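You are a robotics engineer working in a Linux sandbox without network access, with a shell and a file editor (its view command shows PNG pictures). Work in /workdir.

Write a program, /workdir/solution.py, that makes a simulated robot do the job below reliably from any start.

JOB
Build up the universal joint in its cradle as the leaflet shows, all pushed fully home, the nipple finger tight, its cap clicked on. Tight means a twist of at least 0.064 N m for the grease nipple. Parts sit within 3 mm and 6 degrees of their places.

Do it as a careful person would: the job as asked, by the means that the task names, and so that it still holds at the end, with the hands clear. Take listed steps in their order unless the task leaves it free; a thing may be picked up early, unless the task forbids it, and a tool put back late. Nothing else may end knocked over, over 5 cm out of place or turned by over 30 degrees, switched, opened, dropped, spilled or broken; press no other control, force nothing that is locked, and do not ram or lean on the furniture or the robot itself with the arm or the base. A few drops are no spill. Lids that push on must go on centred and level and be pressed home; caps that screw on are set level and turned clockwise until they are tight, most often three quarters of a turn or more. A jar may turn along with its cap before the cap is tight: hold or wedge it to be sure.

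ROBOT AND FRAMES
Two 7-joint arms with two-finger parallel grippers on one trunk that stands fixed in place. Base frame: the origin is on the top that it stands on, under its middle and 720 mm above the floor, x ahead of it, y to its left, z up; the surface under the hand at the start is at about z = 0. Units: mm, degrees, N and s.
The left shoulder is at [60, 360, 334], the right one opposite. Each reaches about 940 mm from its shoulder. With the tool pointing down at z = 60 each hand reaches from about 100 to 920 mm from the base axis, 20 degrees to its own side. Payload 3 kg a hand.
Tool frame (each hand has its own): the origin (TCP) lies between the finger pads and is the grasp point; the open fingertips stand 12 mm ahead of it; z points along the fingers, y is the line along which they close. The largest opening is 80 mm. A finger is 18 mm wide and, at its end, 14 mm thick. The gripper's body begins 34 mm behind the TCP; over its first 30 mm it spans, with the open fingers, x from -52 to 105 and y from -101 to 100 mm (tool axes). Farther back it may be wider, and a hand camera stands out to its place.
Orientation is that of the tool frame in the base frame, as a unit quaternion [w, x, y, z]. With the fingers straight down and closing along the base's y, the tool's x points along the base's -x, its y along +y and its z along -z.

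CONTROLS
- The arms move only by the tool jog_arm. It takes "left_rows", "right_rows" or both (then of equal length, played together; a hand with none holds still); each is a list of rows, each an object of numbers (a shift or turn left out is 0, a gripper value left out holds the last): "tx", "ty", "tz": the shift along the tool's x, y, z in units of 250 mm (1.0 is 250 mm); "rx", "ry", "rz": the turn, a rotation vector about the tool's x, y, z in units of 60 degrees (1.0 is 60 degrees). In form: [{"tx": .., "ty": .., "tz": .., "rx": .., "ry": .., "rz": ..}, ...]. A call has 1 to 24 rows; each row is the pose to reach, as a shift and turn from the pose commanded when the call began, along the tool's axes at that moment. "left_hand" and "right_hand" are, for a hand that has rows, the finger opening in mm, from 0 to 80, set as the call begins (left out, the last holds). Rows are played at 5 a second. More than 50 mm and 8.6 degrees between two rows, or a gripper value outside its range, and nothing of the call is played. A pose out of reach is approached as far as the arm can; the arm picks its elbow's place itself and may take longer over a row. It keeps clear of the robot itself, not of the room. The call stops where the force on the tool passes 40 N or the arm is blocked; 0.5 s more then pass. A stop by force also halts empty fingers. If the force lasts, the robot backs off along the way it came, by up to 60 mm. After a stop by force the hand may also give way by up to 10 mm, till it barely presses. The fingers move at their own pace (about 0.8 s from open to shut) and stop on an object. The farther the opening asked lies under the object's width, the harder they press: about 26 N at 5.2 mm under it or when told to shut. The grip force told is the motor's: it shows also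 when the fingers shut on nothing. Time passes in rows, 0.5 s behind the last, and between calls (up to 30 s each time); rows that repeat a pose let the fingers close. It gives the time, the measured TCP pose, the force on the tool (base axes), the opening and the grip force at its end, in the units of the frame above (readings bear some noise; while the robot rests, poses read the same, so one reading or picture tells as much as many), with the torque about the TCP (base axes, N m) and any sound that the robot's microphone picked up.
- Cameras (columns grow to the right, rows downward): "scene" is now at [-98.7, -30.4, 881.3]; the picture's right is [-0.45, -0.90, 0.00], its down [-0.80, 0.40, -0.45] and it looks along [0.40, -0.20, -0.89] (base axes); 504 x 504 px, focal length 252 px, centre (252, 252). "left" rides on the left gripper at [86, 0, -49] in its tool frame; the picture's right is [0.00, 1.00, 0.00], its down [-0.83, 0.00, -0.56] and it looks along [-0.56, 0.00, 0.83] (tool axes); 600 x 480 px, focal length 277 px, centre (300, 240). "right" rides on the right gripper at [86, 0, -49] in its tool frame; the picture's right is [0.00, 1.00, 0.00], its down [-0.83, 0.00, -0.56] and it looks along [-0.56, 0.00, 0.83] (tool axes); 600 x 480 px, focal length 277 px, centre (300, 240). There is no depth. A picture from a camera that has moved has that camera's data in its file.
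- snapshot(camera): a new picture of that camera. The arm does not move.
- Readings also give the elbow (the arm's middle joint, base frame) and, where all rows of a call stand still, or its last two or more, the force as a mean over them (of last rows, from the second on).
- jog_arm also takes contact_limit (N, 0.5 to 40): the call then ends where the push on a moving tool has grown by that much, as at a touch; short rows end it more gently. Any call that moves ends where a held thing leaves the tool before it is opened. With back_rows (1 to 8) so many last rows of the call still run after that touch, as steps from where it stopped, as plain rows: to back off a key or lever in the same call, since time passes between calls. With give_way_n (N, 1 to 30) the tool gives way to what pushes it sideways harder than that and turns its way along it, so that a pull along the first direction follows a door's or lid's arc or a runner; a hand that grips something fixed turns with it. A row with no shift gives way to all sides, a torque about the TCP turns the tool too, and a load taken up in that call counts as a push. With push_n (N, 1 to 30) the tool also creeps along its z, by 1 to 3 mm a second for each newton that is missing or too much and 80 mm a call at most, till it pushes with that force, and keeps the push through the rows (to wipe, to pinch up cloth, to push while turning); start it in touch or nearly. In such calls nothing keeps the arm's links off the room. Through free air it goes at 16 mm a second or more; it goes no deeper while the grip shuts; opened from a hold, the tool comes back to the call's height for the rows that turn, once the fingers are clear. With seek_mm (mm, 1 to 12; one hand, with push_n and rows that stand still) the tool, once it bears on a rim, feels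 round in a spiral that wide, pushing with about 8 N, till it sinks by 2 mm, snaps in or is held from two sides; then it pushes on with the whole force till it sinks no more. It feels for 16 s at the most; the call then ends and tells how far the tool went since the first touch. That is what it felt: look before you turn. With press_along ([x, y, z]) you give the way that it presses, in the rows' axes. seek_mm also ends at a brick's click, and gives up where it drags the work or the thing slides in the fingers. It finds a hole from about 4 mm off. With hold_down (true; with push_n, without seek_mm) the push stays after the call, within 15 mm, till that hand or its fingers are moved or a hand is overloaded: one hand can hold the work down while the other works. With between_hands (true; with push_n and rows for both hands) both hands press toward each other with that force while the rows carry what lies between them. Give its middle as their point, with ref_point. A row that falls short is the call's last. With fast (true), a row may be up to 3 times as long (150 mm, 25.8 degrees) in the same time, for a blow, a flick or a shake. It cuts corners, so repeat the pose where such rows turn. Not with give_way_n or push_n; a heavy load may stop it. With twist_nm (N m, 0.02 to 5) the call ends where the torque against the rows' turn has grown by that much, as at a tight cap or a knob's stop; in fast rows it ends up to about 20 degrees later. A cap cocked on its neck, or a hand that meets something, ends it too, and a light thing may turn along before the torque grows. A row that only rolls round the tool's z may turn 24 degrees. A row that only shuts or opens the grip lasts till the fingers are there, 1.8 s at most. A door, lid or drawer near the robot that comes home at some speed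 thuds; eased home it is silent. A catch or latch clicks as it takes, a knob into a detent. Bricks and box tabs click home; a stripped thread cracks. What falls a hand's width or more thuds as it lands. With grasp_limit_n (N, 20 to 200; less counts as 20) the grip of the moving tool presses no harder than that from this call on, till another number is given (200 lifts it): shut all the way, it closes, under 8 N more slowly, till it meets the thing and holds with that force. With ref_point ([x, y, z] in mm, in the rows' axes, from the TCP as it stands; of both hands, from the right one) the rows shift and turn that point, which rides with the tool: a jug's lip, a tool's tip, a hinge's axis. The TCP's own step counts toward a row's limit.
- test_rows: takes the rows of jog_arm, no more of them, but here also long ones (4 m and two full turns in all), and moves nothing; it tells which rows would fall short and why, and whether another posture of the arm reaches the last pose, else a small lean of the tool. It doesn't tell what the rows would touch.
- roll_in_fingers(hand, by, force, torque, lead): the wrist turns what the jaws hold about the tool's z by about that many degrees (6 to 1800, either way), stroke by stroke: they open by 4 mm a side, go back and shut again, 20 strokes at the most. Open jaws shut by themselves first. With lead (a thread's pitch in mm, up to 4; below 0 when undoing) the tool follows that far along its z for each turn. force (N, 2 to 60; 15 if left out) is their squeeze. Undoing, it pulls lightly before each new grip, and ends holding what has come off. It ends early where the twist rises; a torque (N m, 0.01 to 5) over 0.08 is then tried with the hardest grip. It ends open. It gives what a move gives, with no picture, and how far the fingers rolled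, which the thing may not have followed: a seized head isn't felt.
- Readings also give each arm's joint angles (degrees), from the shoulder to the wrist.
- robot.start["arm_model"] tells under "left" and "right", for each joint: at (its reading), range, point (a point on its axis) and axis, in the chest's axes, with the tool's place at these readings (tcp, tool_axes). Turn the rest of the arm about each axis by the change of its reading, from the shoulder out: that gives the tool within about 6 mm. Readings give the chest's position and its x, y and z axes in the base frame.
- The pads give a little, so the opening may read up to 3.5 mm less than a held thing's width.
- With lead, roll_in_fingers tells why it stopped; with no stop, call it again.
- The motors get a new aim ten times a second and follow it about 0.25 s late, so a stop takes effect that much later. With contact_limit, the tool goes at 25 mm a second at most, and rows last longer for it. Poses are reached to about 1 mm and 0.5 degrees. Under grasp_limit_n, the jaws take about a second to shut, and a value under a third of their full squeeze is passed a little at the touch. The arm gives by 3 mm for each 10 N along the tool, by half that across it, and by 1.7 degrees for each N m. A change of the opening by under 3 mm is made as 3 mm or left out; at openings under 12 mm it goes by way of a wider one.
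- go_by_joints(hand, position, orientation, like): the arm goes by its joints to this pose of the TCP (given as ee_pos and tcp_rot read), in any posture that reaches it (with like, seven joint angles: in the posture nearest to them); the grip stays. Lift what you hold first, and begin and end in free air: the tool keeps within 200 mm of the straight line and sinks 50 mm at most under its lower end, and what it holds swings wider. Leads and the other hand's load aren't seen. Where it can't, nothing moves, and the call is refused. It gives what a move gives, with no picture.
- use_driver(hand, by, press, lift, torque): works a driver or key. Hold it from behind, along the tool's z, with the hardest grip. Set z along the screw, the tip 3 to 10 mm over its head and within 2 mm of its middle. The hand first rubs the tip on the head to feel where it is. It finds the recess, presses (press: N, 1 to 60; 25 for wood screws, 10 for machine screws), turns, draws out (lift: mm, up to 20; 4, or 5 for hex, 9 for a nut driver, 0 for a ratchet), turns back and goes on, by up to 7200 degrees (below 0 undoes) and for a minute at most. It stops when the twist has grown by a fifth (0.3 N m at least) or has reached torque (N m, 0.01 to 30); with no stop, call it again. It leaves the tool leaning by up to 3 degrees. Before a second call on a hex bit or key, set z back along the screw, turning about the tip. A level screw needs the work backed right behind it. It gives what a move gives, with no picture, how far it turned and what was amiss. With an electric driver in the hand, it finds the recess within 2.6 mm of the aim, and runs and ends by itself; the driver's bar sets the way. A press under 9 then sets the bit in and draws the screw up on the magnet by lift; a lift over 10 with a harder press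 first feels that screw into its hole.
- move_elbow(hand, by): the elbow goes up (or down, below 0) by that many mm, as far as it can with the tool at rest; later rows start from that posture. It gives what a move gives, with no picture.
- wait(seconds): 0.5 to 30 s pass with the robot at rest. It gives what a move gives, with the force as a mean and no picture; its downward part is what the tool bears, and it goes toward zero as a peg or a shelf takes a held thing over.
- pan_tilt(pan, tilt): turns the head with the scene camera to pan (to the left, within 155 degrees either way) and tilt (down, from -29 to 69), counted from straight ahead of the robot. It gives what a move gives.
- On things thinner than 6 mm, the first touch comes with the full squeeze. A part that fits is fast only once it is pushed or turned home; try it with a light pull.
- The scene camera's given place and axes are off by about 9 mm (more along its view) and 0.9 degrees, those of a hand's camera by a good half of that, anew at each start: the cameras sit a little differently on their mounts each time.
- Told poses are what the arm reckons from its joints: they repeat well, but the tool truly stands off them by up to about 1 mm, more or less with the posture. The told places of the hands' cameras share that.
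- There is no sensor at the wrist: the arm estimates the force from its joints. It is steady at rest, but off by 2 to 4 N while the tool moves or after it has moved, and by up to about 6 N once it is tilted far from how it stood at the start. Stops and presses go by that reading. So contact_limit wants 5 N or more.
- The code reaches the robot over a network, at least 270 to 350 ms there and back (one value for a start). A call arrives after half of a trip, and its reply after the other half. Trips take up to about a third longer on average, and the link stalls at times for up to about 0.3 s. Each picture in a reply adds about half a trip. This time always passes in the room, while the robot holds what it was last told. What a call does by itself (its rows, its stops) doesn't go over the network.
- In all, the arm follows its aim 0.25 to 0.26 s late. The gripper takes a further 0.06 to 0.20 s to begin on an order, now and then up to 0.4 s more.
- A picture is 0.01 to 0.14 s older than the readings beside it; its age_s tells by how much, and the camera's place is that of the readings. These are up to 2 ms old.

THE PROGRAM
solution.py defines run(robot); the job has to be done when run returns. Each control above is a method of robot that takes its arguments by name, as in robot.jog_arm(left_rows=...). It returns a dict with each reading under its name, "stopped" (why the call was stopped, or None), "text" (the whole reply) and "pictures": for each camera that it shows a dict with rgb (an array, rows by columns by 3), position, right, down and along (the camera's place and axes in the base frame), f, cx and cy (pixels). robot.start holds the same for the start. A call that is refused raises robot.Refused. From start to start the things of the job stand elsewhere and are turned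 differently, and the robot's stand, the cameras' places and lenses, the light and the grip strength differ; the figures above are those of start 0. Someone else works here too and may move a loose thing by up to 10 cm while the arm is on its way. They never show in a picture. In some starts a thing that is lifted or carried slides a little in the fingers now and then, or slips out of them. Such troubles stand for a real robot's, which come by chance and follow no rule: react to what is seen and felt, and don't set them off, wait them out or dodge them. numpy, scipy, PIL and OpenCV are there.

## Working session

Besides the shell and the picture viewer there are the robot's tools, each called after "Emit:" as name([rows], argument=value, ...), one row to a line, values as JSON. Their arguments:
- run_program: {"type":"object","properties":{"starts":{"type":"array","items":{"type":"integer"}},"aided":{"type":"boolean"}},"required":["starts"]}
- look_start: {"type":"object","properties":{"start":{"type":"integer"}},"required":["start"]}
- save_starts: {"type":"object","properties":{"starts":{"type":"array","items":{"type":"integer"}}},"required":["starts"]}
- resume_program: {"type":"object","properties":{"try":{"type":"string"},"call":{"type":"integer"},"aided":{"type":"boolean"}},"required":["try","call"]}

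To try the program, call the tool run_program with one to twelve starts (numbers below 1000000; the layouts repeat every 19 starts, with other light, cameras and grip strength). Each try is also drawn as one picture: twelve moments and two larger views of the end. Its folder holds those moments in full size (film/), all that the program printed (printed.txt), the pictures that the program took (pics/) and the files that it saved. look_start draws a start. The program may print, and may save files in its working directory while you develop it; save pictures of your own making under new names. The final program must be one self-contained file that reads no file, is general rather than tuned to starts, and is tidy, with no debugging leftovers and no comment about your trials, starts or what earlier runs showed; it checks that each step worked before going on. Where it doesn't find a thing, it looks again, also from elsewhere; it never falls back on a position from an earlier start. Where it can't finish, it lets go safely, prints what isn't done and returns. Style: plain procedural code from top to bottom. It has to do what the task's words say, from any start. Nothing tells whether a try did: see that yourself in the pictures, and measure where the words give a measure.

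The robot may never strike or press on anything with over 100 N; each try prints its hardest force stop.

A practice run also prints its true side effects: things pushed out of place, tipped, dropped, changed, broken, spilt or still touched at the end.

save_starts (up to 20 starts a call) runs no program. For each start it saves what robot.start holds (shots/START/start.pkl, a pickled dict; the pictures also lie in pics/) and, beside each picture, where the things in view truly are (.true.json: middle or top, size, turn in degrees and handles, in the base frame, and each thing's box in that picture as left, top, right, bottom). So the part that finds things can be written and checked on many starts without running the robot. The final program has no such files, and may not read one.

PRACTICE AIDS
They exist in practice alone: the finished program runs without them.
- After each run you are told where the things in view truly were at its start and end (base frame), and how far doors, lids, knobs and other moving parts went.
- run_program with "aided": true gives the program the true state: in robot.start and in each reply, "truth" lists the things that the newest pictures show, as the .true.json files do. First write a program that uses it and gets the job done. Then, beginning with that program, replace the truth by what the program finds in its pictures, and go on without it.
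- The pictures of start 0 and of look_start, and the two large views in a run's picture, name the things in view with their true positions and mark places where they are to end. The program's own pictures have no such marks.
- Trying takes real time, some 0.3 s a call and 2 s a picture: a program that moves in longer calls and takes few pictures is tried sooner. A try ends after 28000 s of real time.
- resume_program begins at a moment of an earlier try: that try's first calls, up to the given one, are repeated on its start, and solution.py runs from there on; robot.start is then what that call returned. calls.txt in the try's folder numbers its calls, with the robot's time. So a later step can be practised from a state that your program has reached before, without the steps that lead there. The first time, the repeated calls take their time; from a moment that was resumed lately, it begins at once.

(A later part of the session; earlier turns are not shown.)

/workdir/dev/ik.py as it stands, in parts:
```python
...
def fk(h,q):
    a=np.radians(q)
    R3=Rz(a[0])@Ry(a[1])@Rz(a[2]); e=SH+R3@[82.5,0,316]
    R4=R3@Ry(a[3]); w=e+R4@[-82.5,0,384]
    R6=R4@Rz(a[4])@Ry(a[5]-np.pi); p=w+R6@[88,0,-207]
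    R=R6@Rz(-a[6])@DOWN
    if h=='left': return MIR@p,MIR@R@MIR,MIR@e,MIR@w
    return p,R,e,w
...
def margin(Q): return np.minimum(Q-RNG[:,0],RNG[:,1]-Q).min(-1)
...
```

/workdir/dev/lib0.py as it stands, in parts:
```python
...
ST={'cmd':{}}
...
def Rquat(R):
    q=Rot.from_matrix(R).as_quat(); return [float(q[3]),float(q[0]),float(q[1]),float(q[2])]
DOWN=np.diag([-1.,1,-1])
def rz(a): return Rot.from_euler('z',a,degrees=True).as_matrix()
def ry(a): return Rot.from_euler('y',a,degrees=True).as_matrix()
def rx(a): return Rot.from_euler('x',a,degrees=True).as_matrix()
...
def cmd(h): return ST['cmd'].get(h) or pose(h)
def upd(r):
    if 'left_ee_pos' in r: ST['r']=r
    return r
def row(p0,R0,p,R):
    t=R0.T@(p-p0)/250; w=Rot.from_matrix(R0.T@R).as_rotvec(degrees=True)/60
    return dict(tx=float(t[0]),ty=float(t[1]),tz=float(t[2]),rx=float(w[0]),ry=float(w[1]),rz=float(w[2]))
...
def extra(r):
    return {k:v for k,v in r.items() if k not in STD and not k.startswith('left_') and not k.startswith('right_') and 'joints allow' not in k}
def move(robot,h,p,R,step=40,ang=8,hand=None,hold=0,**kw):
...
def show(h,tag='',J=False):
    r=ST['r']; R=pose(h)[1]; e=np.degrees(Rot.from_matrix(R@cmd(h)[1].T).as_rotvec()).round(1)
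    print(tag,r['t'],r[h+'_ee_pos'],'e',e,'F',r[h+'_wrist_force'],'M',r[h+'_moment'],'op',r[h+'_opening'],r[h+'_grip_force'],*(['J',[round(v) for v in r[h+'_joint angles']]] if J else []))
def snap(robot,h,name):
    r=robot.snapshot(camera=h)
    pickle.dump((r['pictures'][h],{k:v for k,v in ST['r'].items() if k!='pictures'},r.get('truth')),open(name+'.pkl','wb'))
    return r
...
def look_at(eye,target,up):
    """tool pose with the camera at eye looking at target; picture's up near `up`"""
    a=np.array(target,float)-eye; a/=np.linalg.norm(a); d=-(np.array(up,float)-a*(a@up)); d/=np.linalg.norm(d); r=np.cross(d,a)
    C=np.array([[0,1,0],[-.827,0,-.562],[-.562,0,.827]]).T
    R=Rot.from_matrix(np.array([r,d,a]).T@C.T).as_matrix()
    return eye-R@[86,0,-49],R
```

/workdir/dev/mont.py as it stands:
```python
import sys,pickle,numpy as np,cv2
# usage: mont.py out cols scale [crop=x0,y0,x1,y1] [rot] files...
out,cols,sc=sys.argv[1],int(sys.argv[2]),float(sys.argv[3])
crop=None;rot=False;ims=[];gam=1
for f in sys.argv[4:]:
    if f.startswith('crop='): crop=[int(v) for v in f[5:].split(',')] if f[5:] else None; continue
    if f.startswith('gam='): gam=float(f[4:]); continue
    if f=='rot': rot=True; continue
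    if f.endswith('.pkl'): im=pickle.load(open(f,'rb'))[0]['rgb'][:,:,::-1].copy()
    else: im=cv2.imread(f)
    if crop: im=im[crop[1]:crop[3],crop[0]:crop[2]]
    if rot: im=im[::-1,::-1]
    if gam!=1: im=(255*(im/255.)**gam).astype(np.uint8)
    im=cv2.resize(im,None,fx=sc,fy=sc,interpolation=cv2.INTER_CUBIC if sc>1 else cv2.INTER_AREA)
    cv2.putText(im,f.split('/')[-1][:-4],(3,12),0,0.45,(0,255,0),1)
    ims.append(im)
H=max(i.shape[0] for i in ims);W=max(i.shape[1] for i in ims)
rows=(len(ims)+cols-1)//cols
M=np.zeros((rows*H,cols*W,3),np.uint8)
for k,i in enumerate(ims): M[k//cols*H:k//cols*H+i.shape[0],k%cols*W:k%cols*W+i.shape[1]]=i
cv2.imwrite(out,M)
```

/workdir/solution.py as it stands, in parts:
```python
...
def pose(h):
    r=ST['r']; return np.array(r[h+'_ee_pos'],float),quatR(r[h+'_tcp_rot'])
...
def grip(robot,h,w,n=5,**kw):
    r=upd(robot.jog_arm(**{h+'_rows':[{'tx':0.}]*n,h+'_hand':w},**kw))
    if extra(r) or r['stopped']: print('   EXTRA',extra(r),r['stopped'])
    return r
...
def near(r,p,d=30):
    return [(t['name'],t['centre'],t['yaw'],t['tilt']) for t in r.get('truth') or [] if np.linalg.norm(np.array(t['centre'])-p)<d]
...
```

View /workdir/m1.png

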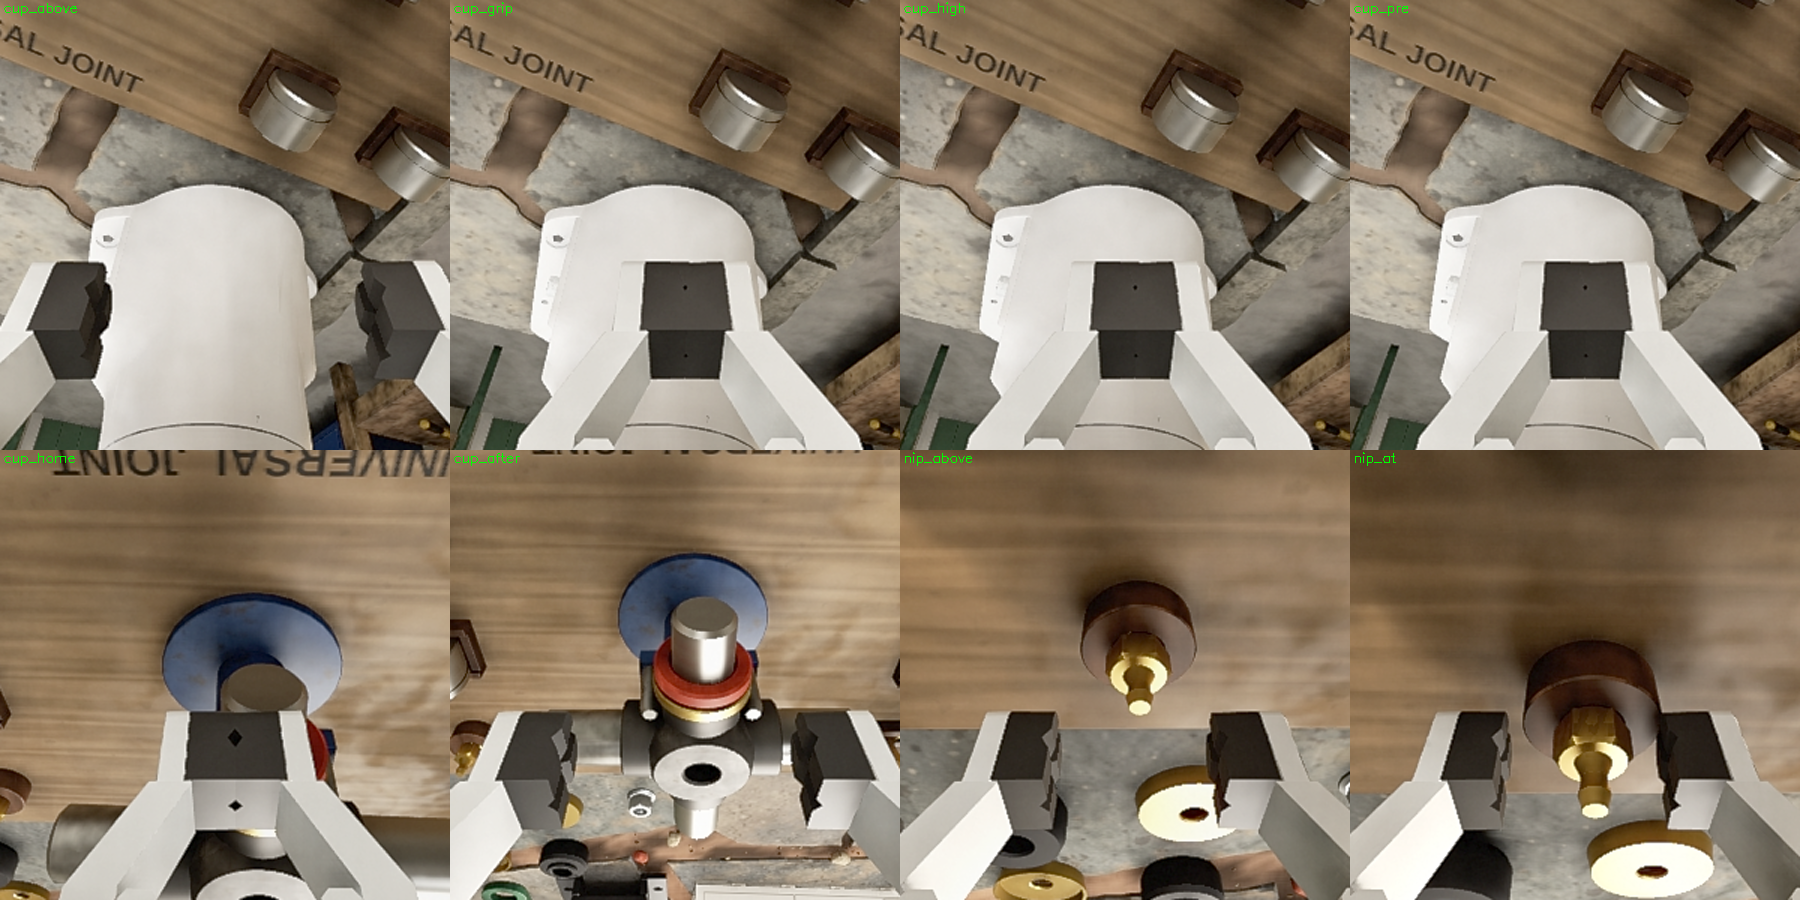

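```bash
cd /workdir; (cat dev/lib0.py; sed '/__main__/,$d' dev/ik.py) > solution.py; cat >> solution.py <<'EOF'
import time
LOG=[]
def test(robot,h,p,R):
    r=robot.test_rows(**{h+'_rows':[row(*cmd(h),np.array(p,float),R)]}); t=r['text']
    LOG.append((h,np.array(p,float),R,t,ST['r']['left_joint angles'],ST['r']['right_joint angles']))
    return 'Y' if 'every row' in t else '-' if 'no clear posture' in t else 'P'
def goq(robot,h,q):
    p,R,_,_=fk(h,np.array(q,float))
    try: r=upd(robot.go_by_joints(hand=h,position=[float(v) for v in p],orientation=Rquat(R),like=[float(v) for v in q])); print(extra(r))
    except robot.Refused as e: print('refused',e)
    ST['cmd'][h]=None; show(h,str(q),1)
def run(robot):
    upd(robot.start)
    goq(robot,'left',[-10,-20,0,125,0,75,-10])
    h='right'
    goq(robot,h,[20,-10,0,135,0,55,20])
    print('cups pick: pitch 0,10,20,30 | flipped')
    for p in ((215,-335),(215,-385),(215,-415),(215,-465),(215,-515),(265,-335),(300,-335)):
        print(p,[''.join(test(robot,h,[*p,40],ry(a)@rz(f)@DOWN) for a in (0,10,20,30)) for f in (0,180)])
    print([l[3] for l in LOG if 'no clear' not in l[3] and 'every' not in l[3]][:2])
    def hang(h):
        for cy in (-336,-286,-236):
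            out=[]
            for f in (90,-90):
                s=''
                for a in (-60,-45,-30,-15,0,15,30,45,60):
                    R=rx(a)@rz(f)@DOWN; s+=test(robot,h,np.array([210,cy,94])-R[:,2]*23.7,R)
                out.append(s)
            print(h,'hang',cy,out)
    def cup(h):
        for cy in (-336,-286):
            for pit in (0,10):
                out=[]
                for f in (0,180):
                    s=''
                    for a in (-30,-15,0,15,30):
                        R=rx(a)@ry(pit)@rz(f)@DOWN; s+=test(robot,h,np.array([198,cy,94])-R[:,2]*6,R)
                    out.append(s)
                print(h,'cup',cy,pit,out)
    hang(h); cup(h)
    goq(robot,h,[0,-45,0,110,0,115,0])
    goq(robot,'left',[40,0,0,125,0,55,40])
    hang('left'); cup('left')
    pickle.dump(LOG,open('log.pkl','wb'))
EOF
```

```text
(no output)
```

Emit:
run_program(starts=[4])

```text
start 4: the program ran to its end; ended at 89 s after 248 calls; force stops 0; side effects: none; picture: runs/008_start4/film.png
truly, at the start (base frame, mm): rubber seal middle [205.0, -107.0, 33.0], turned -90.0 degrees; dust ring middle [263.0, -187.0, 33.0], turned -90.0 degrees; rubber seal middle [263.0, -107.0, 33.0], turned -90.0 degrees; dust ring middle [321.0, -187.0, 33.0], turned -90.0 degrees; rubber seal middle [321.0, -107.0, 33.0], turned -90.0 degrees; needle cup middle [300.0, -485.0, 34.0], turned -90.0 degrees; dust ring middle [379.0, -187.0, 33.0], turned -90.0 degrees; rubber seal middle [379.0, -107.0, 33.0], turned -90.0 degrees; needle cup middle [300.0, -565.0, 34.0], turned -90.0 degrees; grease nipple middle [385.0, -486.0, 33.0], turned -90.0 degrees; new filter element middle [370.0, 16.0, 50.0], turned -90.0 degrees; lorry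 joint cross middle [280.0, -336.0, 94.0], turned -90.0 degrees; wing nut middle [300.0, 191.0, 157.0], turned -90.0 degrees; copper washer middle [300.0, 191.0, 143.0], turned -90.0 degrees; filter cover middle [300.0, 191.0, 106.0], turned -90.0 degrees; pebble middle [604.0, -116.0, 4.0], turned -71.0 degrees
truly, at the end (base frame, mm): dust ring middle [205.0, -187.0, 33.0], turned -90.0 degrees; rubber seal middle [205.0, -107.0, 33.0], turned -90.0 degrees; needle cup middle [215.0, -485.0, 34.0], turned -90.0 degrees; dust ring middle [263.0, -187.0, 33.0], turned -90.0 degrees; rubber seal middle [263.0, -107.0, 33.0], turned -90.0 degrees; needle cup middle [215.0, -565.0, 34.0], turned -90.0 degrees; dust ring middle [321.0, -187.0, 33.0], turned -90.0 degrees; rubber seal middle [321.0, -107.0, 33.0], turned -90.0 degrees; needle cup middle [300.0, -485.0, 34.0], turned -90.0 degrees; dust ring middle [379.0, -187.0, 33.0], turned -90.0 degrees; rubber seal middle [379.0, -107.0, 33.0], turned -90.0 degrees; needle cup middle [300.0, -565.0, 34.0], turned -90.0 degrees; grease nipple middle [385.0, -486.0, 33.0], turned -90.0 degrees; dust cap middle [281.0, -256.0, 22.0], turned 97.0 degrees; new filter element middle [370.0, 16.0, 50.0], turned -90.0 degrees; wing nut middle [300.0, 191.0, 157.0], turned -90.0 degrees
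{}
[-10, -20, 0, 125, 0, 75, -10] 2.1 [502.5, 439.5, 433.1] e [0. 0. 0.] F [-0.3, -1.6, -1.7] M [0.28, 0.07, -0.06] op 80.1 0.1 J [-9, -20, -1, 125, 0, 75, -10]
{}
[20, -10, 0, 135, 0, 55, 20] 4.2 [507.5, -196.7, 299.9] e [0. 0. 0.] F [-1.7, 0.1, 0.3] M [0.26, -0.4, -0.14] op 80.1 0.1 J [18, -10, 2, 135, 0, 55, 20]
cups pick: pitch 0,10,20,30 | flipped
(215, -335) ['----', 'PPPY']
(215, -385) ['----', 'PPPP']
(215, -415) ['---Y', 'PPPP']
(215, -465) ['PPYY', 'PPPY']
(215, -515) ['PYYY', 'PPPY']
(265, -335) ['-YYY', 'PPYY']
(300, -335) ['YYYY', 'PYYY']
['right hand would fall short: row 1 (row 1: joint 4 at its end (1 is at the shoulder); short by 137.0 mm and 59.0 degrees; another posture of the arm reaches the last pose)', "right hand would fall short: row 1 (row 1: the arm would meet the robot's body; short by 101.0 mm and 44.0 degrees; another posture of the arm reaches the last pose)"]
right hang -336 ['---------', '---------']
right hang -286 ['YY-P-----', 'YY-P-----']
right hang -236 ['YYYPPP---', 'PYYPPP---']
right cup -336 0 ['-----', '-----']
right cup -336 10 ['-----', '-P---']
right cup -286 0 ['-----', 'PP---']
right cup -286 10 ['YPP--', 'YPP--']
{}
[0, -45, 0, 110, 0, 115, 0] 55.9 [295.3, -360.1, 646.2] e [0. 0. 0.] F [-1.1, 1.6, 0.1] M [-0.05, -0.09, -0.14] op 80.1 0.1 J [0, -45, 0, 110, 0, 115, 0]
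{}
[40, 0, 0, 125, 0, 55, 40] 58.4 [468.1, 17.5, 290.2] e [0. 0. 0.] F [1.5, -1.9, 0.4] M [0.14, 0.33, 0.02] op 80.1 0.1 J [35, 0, 5, 125, 0, 55, 40]
left hang -336 ['---------', '---------']
left hang -286 ['YYP------', 'YYYY-----']
left hang -236 ['YYYPPP---', 'YYYYYY---']
left cup -336 0 ['-----', '-----']
left cup -336 10 ['-----', 'P----']
left cup -286 0 ['-----', 'YY---']
left cup -286 10 ['YYY--', 'PPYY-']
```

```bash
cd /workdir; cat >> dev/lib0.py <<'EOF'
LOG=[]
def test(robot,h,*poses):
    r=robot.test_rows(**{h+'_rows':[row(*cmd(h),np.array(p,float),R) for p,R in poses]}); t=r['text']
    LOG.append((h,poses,t,ST['r']['left_joint angles'],ST['r']['right_joint angles']))
    return t
def goq(robot,h,q):
    p,R,_,_=fk(h,np.array(q,float)); ok=True
    try: r=upd(robot.go_by_joints(hand=h,position=[float(v) for v in p],orientation=Rquat(R),like=[float(v) for v in q]))
    except robot.Refused as e: print('refused',e); ok=False
    ST['cmd'][h]=None; show(h,str(np.round(q)),1); return ok
EOF
(cat dev/lib0.py; sed '/__main__/,$d' dev/ik.py) > dev/lib1.py; cp dev/lib1.py solution.py; cat >> solution.py <<'EOF'
import re
def run(robot):
    upd(robot.start)
    # pictures of the right hand from the left camera
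    move(robot,'left',[480,200,380],DOWN)
    move(robot,'right',[480,-200,380],DOWN)
    p,R=look_at(np.array([480,130,470.]),[480,-200,470],np.array([0,0,-1.]))
    move(robot,'left',p,R); show('left','',1); snap(robot,'left','h0')
    move(robot,'right',[480,-200,380],rz(90)@DOWN); snap(robot,'left','h1')
    move(robot,'right',[480,-200,380],rz(180)@DOWN); snap(robot,'left','h2')
    move(robot,'left',[480,200,380],DOWN)
    goq(robot,'right',[0,-45,0,110,0,115,0])
    h='left'
    goq(robot,h,[40,0,0,125,0,55,40])
    for yaw in (0,-90,-180,-270):
        for z in (40,118):
            out=[]
            for az in (0,25,50,90):
                u=np.array([np.cos(np.radians(az)),np.sin(np.radians(az)),0]); B=np.array([60,-360,z]); R=rz(yaw)@DOWN
                t=test(robot,h,([400,-100,200],rz(yaw/2)@DOWN),(B+u*270,R),(B+u*100,R))
                m=re.search(r'row (\d): (.*?); short by ([\d.]+) mm and ([\d.]+)',t)
                out.append((m.group(1),m.group(2)[-9:],100+float(m.group(3)),float(m.group(4))) if m else None)
            print(yaw,z,out)
    pickle.dump(LOG,open('log.pkl','wb'))
EOF
```

```text
(no output)
```

Emit:
run_program(starts=[4], aided=true)

```text
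start 4: the program ran to its end; ended at 37 s after 43 calls; force stops 0; side effects: none; picture: runs/009_start4/film.png
truly, at the start (base frame, mm): rubber seal middle [205.0, -107.0, 33.0], turned -90.0 degrees; dust ring middle [263.0, -187.0, 33.0], turned -90.0 degrees; rubber seal middle [263.0, -107.0, 33.0], turned -90.0 degrees; dust ring middle [321.0, -187.0, 33.0], turned -90.0 degrees; rubber seal middle [321.0, -107.0, 33.0], turned -90.0 degrees; needle cup middle [300.0, -485.0, 34.0], turned -90.0 degrees; dust ring middle [379.0, -187.0, 33.0], turned -90.0 degrees; rubber seal middle [379.0, -107.0, 33.0], turned -90.0 degrees; needle cup middle [300.0, -565.0, 34.0], turned -90.0 degrees; grease nipple middle [385.0, -486.0, 33.0], turned -90.0 degrees; new filter element middle [370.0, 16.0, 50.0], turned -90.0 degrees; lorry joint cross middle [280.0, -336.0, 94.0], turned -90.0 degrees; wing nut middle [300.0, 191.0, 157.0], turned -90.0 degrees; copper washer middle [300.0, 191.0, 143.0], turned -90.0 degrees; filter cover middle [300.0, 191.0, 106.0], turned -90.0 degrees; pebble middle [604.0, -116.0, 4.0], turned -71.0 degrees
truly, at the end (base frame, mm): dust ring middle [205.0, -187.0, 33.0], turned -90.0 degrees; rubber seal middle [205.0, -107.0, 33.0], turned -90.0 degrees; needle cup middle [215.0, -485.0, 34.0], turned -90.0 degrees; dust ring middle [263.0, -187.0, 33.0], turned -90.0 degrees; rubber seal middle [263.0, -107.0, 33.0], turned -90.0 degrees; needle cup middle [215.0, -565.0, 34.0], turned -90.0 degrees; dust ring middle [321.0, -187.0, 33.0], turned -90.0 degrees; rubber seal middle [321.0, -107.0, 33.0], turned -90.0 degrees; needle cup middle [300.0, -485.0, 34.0], turned -90.0 degrees; dust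 ring middle [379.0, -187.0, 33.0], turned -90.0 degrees; rubber seal middle [379.0, -107.0, 33.0], turned -90.0 degrees; needle cup middle [300.0, -565.0, 34.0], turned -90.0 degrees; grease nipple middle [385.0, -486.0, 33.0], turned -90.0 degrees; dust cap middle [281.0, -256.0, 22.0], turned 97.0 degrees; new filter element middle [370.0, 16.0, 50.0], turned -90.0 degrees; wing nut middle [300.0, 191.0, 157.0], turned -90.0 degrees
 8.3 [480.2, 41.3, 513.3] e [0.1 0.1 0. ] F [-2.4, -0.8, -2.2] M [0.02, -0.32, 0.28] op 80.1 0.2 J [69, -26, -37, 128, 42, 49, -81]
[  0 -45   0 110   0 115   0] 25.0 [295.9, -359.9, 645.8] e [0. 0. 0.] F [-1.3, 1.6, 0.2] M [0.04, -0.06, -0.16] op 80.1 0.1 J [-1, -45, 0, 110, 0, 115, 0]
[ 40   0   0 125   0  55  40] 26.6 [467.9, 17.3, 289.8] e [0. 0. 0.] F [1.1, -0.5, -0.3] M [-0.03, 0.24, 0.02] op 80.1 0.0 J [37, 0, 3, 125, 0, 55, 41]
0 40 [('3', "ot's body", 213.0, 0.0), ('3', "ot's body", 205.0, 0.0), ('3', "ot's body", 180.0, 0.0), ('2', "ot's body", 110.0, 0.0)]
0 118 [('3', 'other arm', 185.0, 0.0), ('3', 'other arm', 164.0, 0.0), ('3', "ot's body", 157.0, 0.0), ('3', 'other arm', 193.0, 0.0)]
-90 40 [('3', "ot's body", 208.0, 0.0), ('3', "ot's body", 200.0, 0.0), ('3', "ot's body", 157.0, 0.0), ('3', 'other arm', 178.0, 0.0)]
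-90 118 [('3', 'other arm', 174.0, 0.0), ('3', "ot's body", 173.0, 0.0), ('3', 'other arm', 153.0, 0.0), ('3', 'other arm', 193.0, 0.0)]
-180 40 [('2', "ot's body", 214.0, 99.0), ('2', "ot's body", 180.0, 91.0), ('2', "ot's body", 177.0, 87.0), ('2', "ot's body", 235.0, 97.0)]
-180 118 [('2', "ot's body", 202.0, 98.0), ('2', "ot's body", 165.0, 91.0), ('2', "ot's body", 164.0, 89.0), ('2', "ot's body", 228.0, 99.0)]
-270 40 [('2', "ot's body", 125.0, 17.0), ('2', "ot's body", 110.0, 9.0), ('2', "ot's body", 104.0, 4.0), ('2', "ot's body", 177.0, 47.0)]
-270 118 [('2', "ot's body", 122.0, 17.0), ('2', "ot's body", 107.0, 9.0), ('2', "ot's body", 105.0, 6.0), ('2', "ot's body", 160.0, 38.0)]
```

```bash
cd /workdir; R=$(ls -d runs/* | tail -1); python3 dev/mont.py m1.png 3 1.6 rot crop=130,60,470,400 $R/h0.pkl $R/h1.pkl $R/h2.pkl
```

```text
(no output)
```

View /workdir/m1.png

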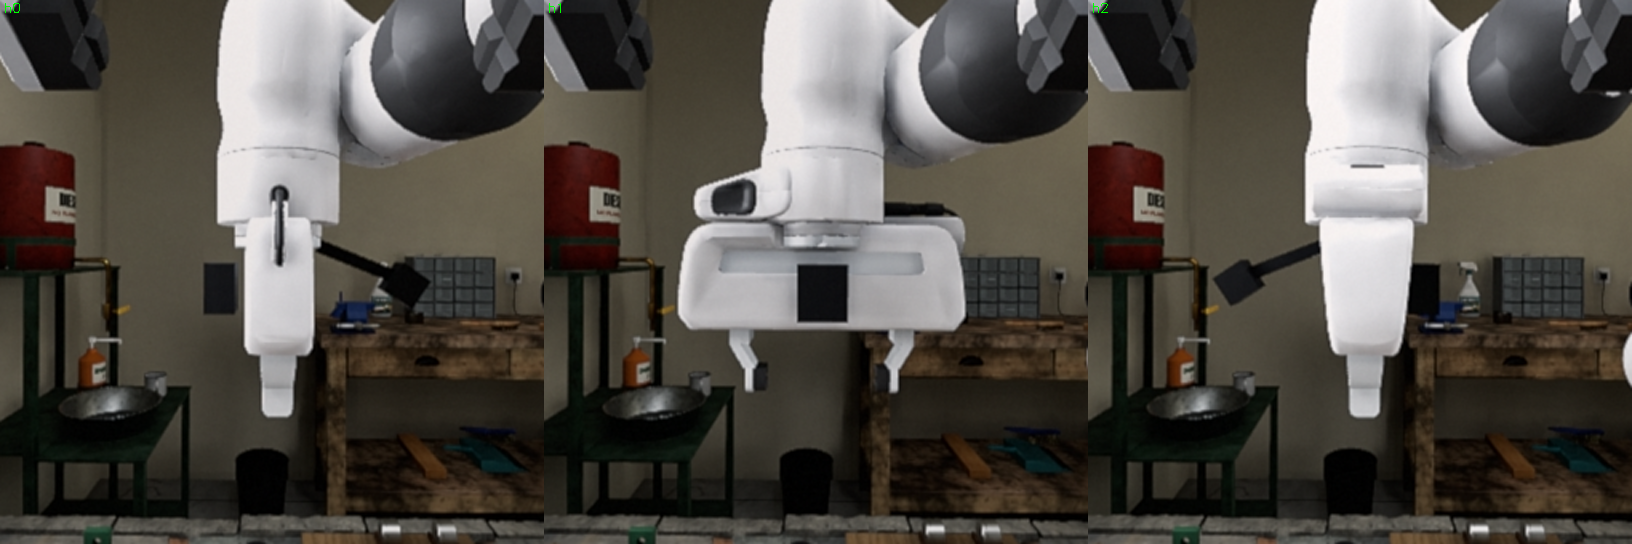

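```bash
cd /workdir; cat >> dev/lib1.py <<'EOF'
def best(h,p,R,hover):
    Q=ik(h,np.array(p,float),R); Q=Q[abs(Q[:,2])<60]; q=Q[margin(Q).argmax()]
    H=ik(h,np.array(hover,float),R); return H[np.abs(H-q).sum(1).argmin()]
EOF
cp dev/lib1.py solution.py; cat >> solution.py <<'EOF'
def run(robot):
    upd(robot.start)
    C=np.array([280.,-186.2,94.3]); d=np.array([-1.,0,0])
    move(robot,'left',[300,-100,300],DOWN); move(robot,'left',[450,400,380],DOWN)
    h='right'
    goq(robot,h,[0,-10,0,135,0,55,0])
    R=rz(180)@DOWN
    src=np.array([300,-415.2,34.3]); up=np.array([0,0,6.])
    assert goq(robot,h,best(h,src+up,R,src+[0,0,160]))
    move(robot,h,src+[0,0,45],R,hand=56); snap(robot,h,'cup_above')
    move(robot,h,src+up,R,step=15,contact_limit=8); show(h,'down',1); r=snap(robot,h,'cup_at')
    r=grip(robot,h,0,6); show(h,'grip'); r=snap(robot,h,'cup_grip'); print(near(r,src,8))
    move(robot,h,src+[0,0,160],R,step=25); show(h,'lift',1)
    R=DOWN
    assert goq(robot,h,best(h,C+d*84+up,R,C+d*84+[0,0,100]))
    move(robot,h,C+d*84+[0,0,45],R); r=snap(robot,h,'cup_high'); print(near(r,pose(h)[0]))
    move(robot,h,C+d*84+up,R,hold=2); show(h,'pre',1); r=snap(robot,h,'cup_pre'); print(near(r,pose(h)[0]))
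    assert np.linalg.norm(pose(h)[0]-(C+d*84+up))<2
    for s in (78,75,72,68,64,60,58,56,55,54,53,52,51,50):
        r=move(robot,h,C+d*s+up,R,step=2,hold=2); show(h,f's={s}'); print('      ',near(r,pose(h)[0],9))
        if r['stopped'] or abs(np.dot(r[h+'_wrist_force'],d))>12: break
    snap(robot,h,'cup_home')
    grip(robot,h,50); show(h,'open')
    move(robot,h,pose(h)[0]+d*5+[0,0,45],R); r=snap(robot,h,'cup_after'); print(near(r,C,70))
    move(robot,h,pose(h)[0]+[0,0,60],R)
    src=np.array([385.,-336.2,33.3])
    assert goq(robot,h,best(h,src+up,R,src+[0,0,160]))
    move(robot,h,src+[0,0,35],R,hand=34); snap(robot,h,'nip_above')
EOF
```

```text
(no output)
```

Emit:
resume_program(try="006_start0", call=75, aided=true)

```text
start 0: the program crashed; ended at 124 s after 3 calls; force stops 0; side effects: none; picture: runs/010_start0/film.png
truly, at the start (base frame, mm): dust ring middle [205.0, -37.0, 33.0], turned -90.0 degrees; rubber seal middle [205.0, 43.0, 33.0], turned -90.0 degrees; needle cup middle [215.0, -335.0, 34.0], turned -90.0 degrees; dust ring middle [263.0, -37.0, 33.0], turned -90.0 degrees; rubber seal middle [263.0, 43.0, 33.0], turned -90.0 degrees; dust ring middle [321.0, -37.0, 33.0], turned -90.0 degrees; rubber seal middle [321.0, 43.0, 33.0], turned -90.0 degrees; needle cup middle [300.0, -335.0, 34.0], turned -90.0 degrees; dust ring middle [379.0, -37.0, 33.0], turned -90.0 degrees; rubber seal middle [379.0, 43.0, 33.0], turned -90.0 degrees; needle cup middle [300.0, -415.0, 34.0], turned -90.0 degrees; grease nipple middle [385.0, -336.0, 33.0], turned -90.0 degrees; dust cap middle [422.0, -434.0, 22.0], turned 57.0 degrees; leaflet middle [773.0, 29.0, 133.0], turned -94.0 degrees; pebble middle [605.0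, 34.0, 4.0], turned -71.0 degrees; pebble middle [600.0, -27.0, 5.0], turned 53.0 degrees
truly, at the end (base frame, mm): 
[  0 -10   0 135   0  55   0] 124.2 [536.1, -361.2, 300.0] e [0. 0. 0.] F [1.4, 1.2, 0.0] M [-0.27, 0.14, -0.07] op 80.1 0.1 J [-2, -10, 2, 135, 1, 55, -1]
Traceback (most recent call last):
  File "solution.py", line 120, in run
    assert goq(robot,h,best(h,src+up,R,src+[0,0,160]))
                       ~~~~^^^^^^^^^^^^^^^^^^^^^^^^^^
  File "solution.py", line 111, in best
    H=ik(h,np.array(hover,float),R); return H[np.abs(H-q).sum(1).argmin()]
                                              ~~~~~~~~~~~~~~~~~~~~~~~~~^^
ValueError: attempt to get argmin of an empty sequence
```

```bash
cd /workdir; R=$(ls -d runs/* | tail -1); head -12 $R/printed.txt; tail -3 $R/calls.txt; python3 dev/mont.py m1.png 4 1.3 gam=0.7 crop=150,150,450,480 $R/cup_above.pkl $R/cup_at.pkl $R/cup_grip.pkl $R/cup_high.pkl $R/cup_pre.pkl $R/cup_home.pkl $R/cup_after.pkl $R/nip_above.pkl
```

```text
[  0 -10   0 135   0  55   0] 124.2 [536.1, -361.2, 300.0] e [0. 0. 0.] F [1.4, 1.2, 0.0] M [-0.27, 0.14, -0.07] op 80.1 0.1 J [-2, -10, 2, 135, 1, 55, -1]
Traceback (most recent call last):
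  File "solution.py", line 120, in run
    assert goq(robot,h,best(h,src+up,R,src+[0,0,160]))
                       ~~~~^^^^^^^^^^^^^^^^^^^^^^^^^^
  File "solution.py", line 111, in best
    H=ik(h,np.array(hover,float),R); return H[np.abs(H-q).sum(1).argmin()]
                                              ~~~~~~~~~~~~~~~~~~~~~~~~~^^
76 117.5 s jog_arm
77 121.2 s jog_arm
78 124.2 s go_by_jointsTraceback (most recent call last):
  File "/workdir/dev/mont.py", line 9, in <module>
    if f.endswith('.pkl'): im=pickle.load(open(f,'rb'))[0]['rgb'][:,:,::-1].copy()
                                          ~~~~^^^^^^^^
FileNotFoundError: [Errno 2] No such file or directory: 'runs/010_start0/cup_above.pkl'
```

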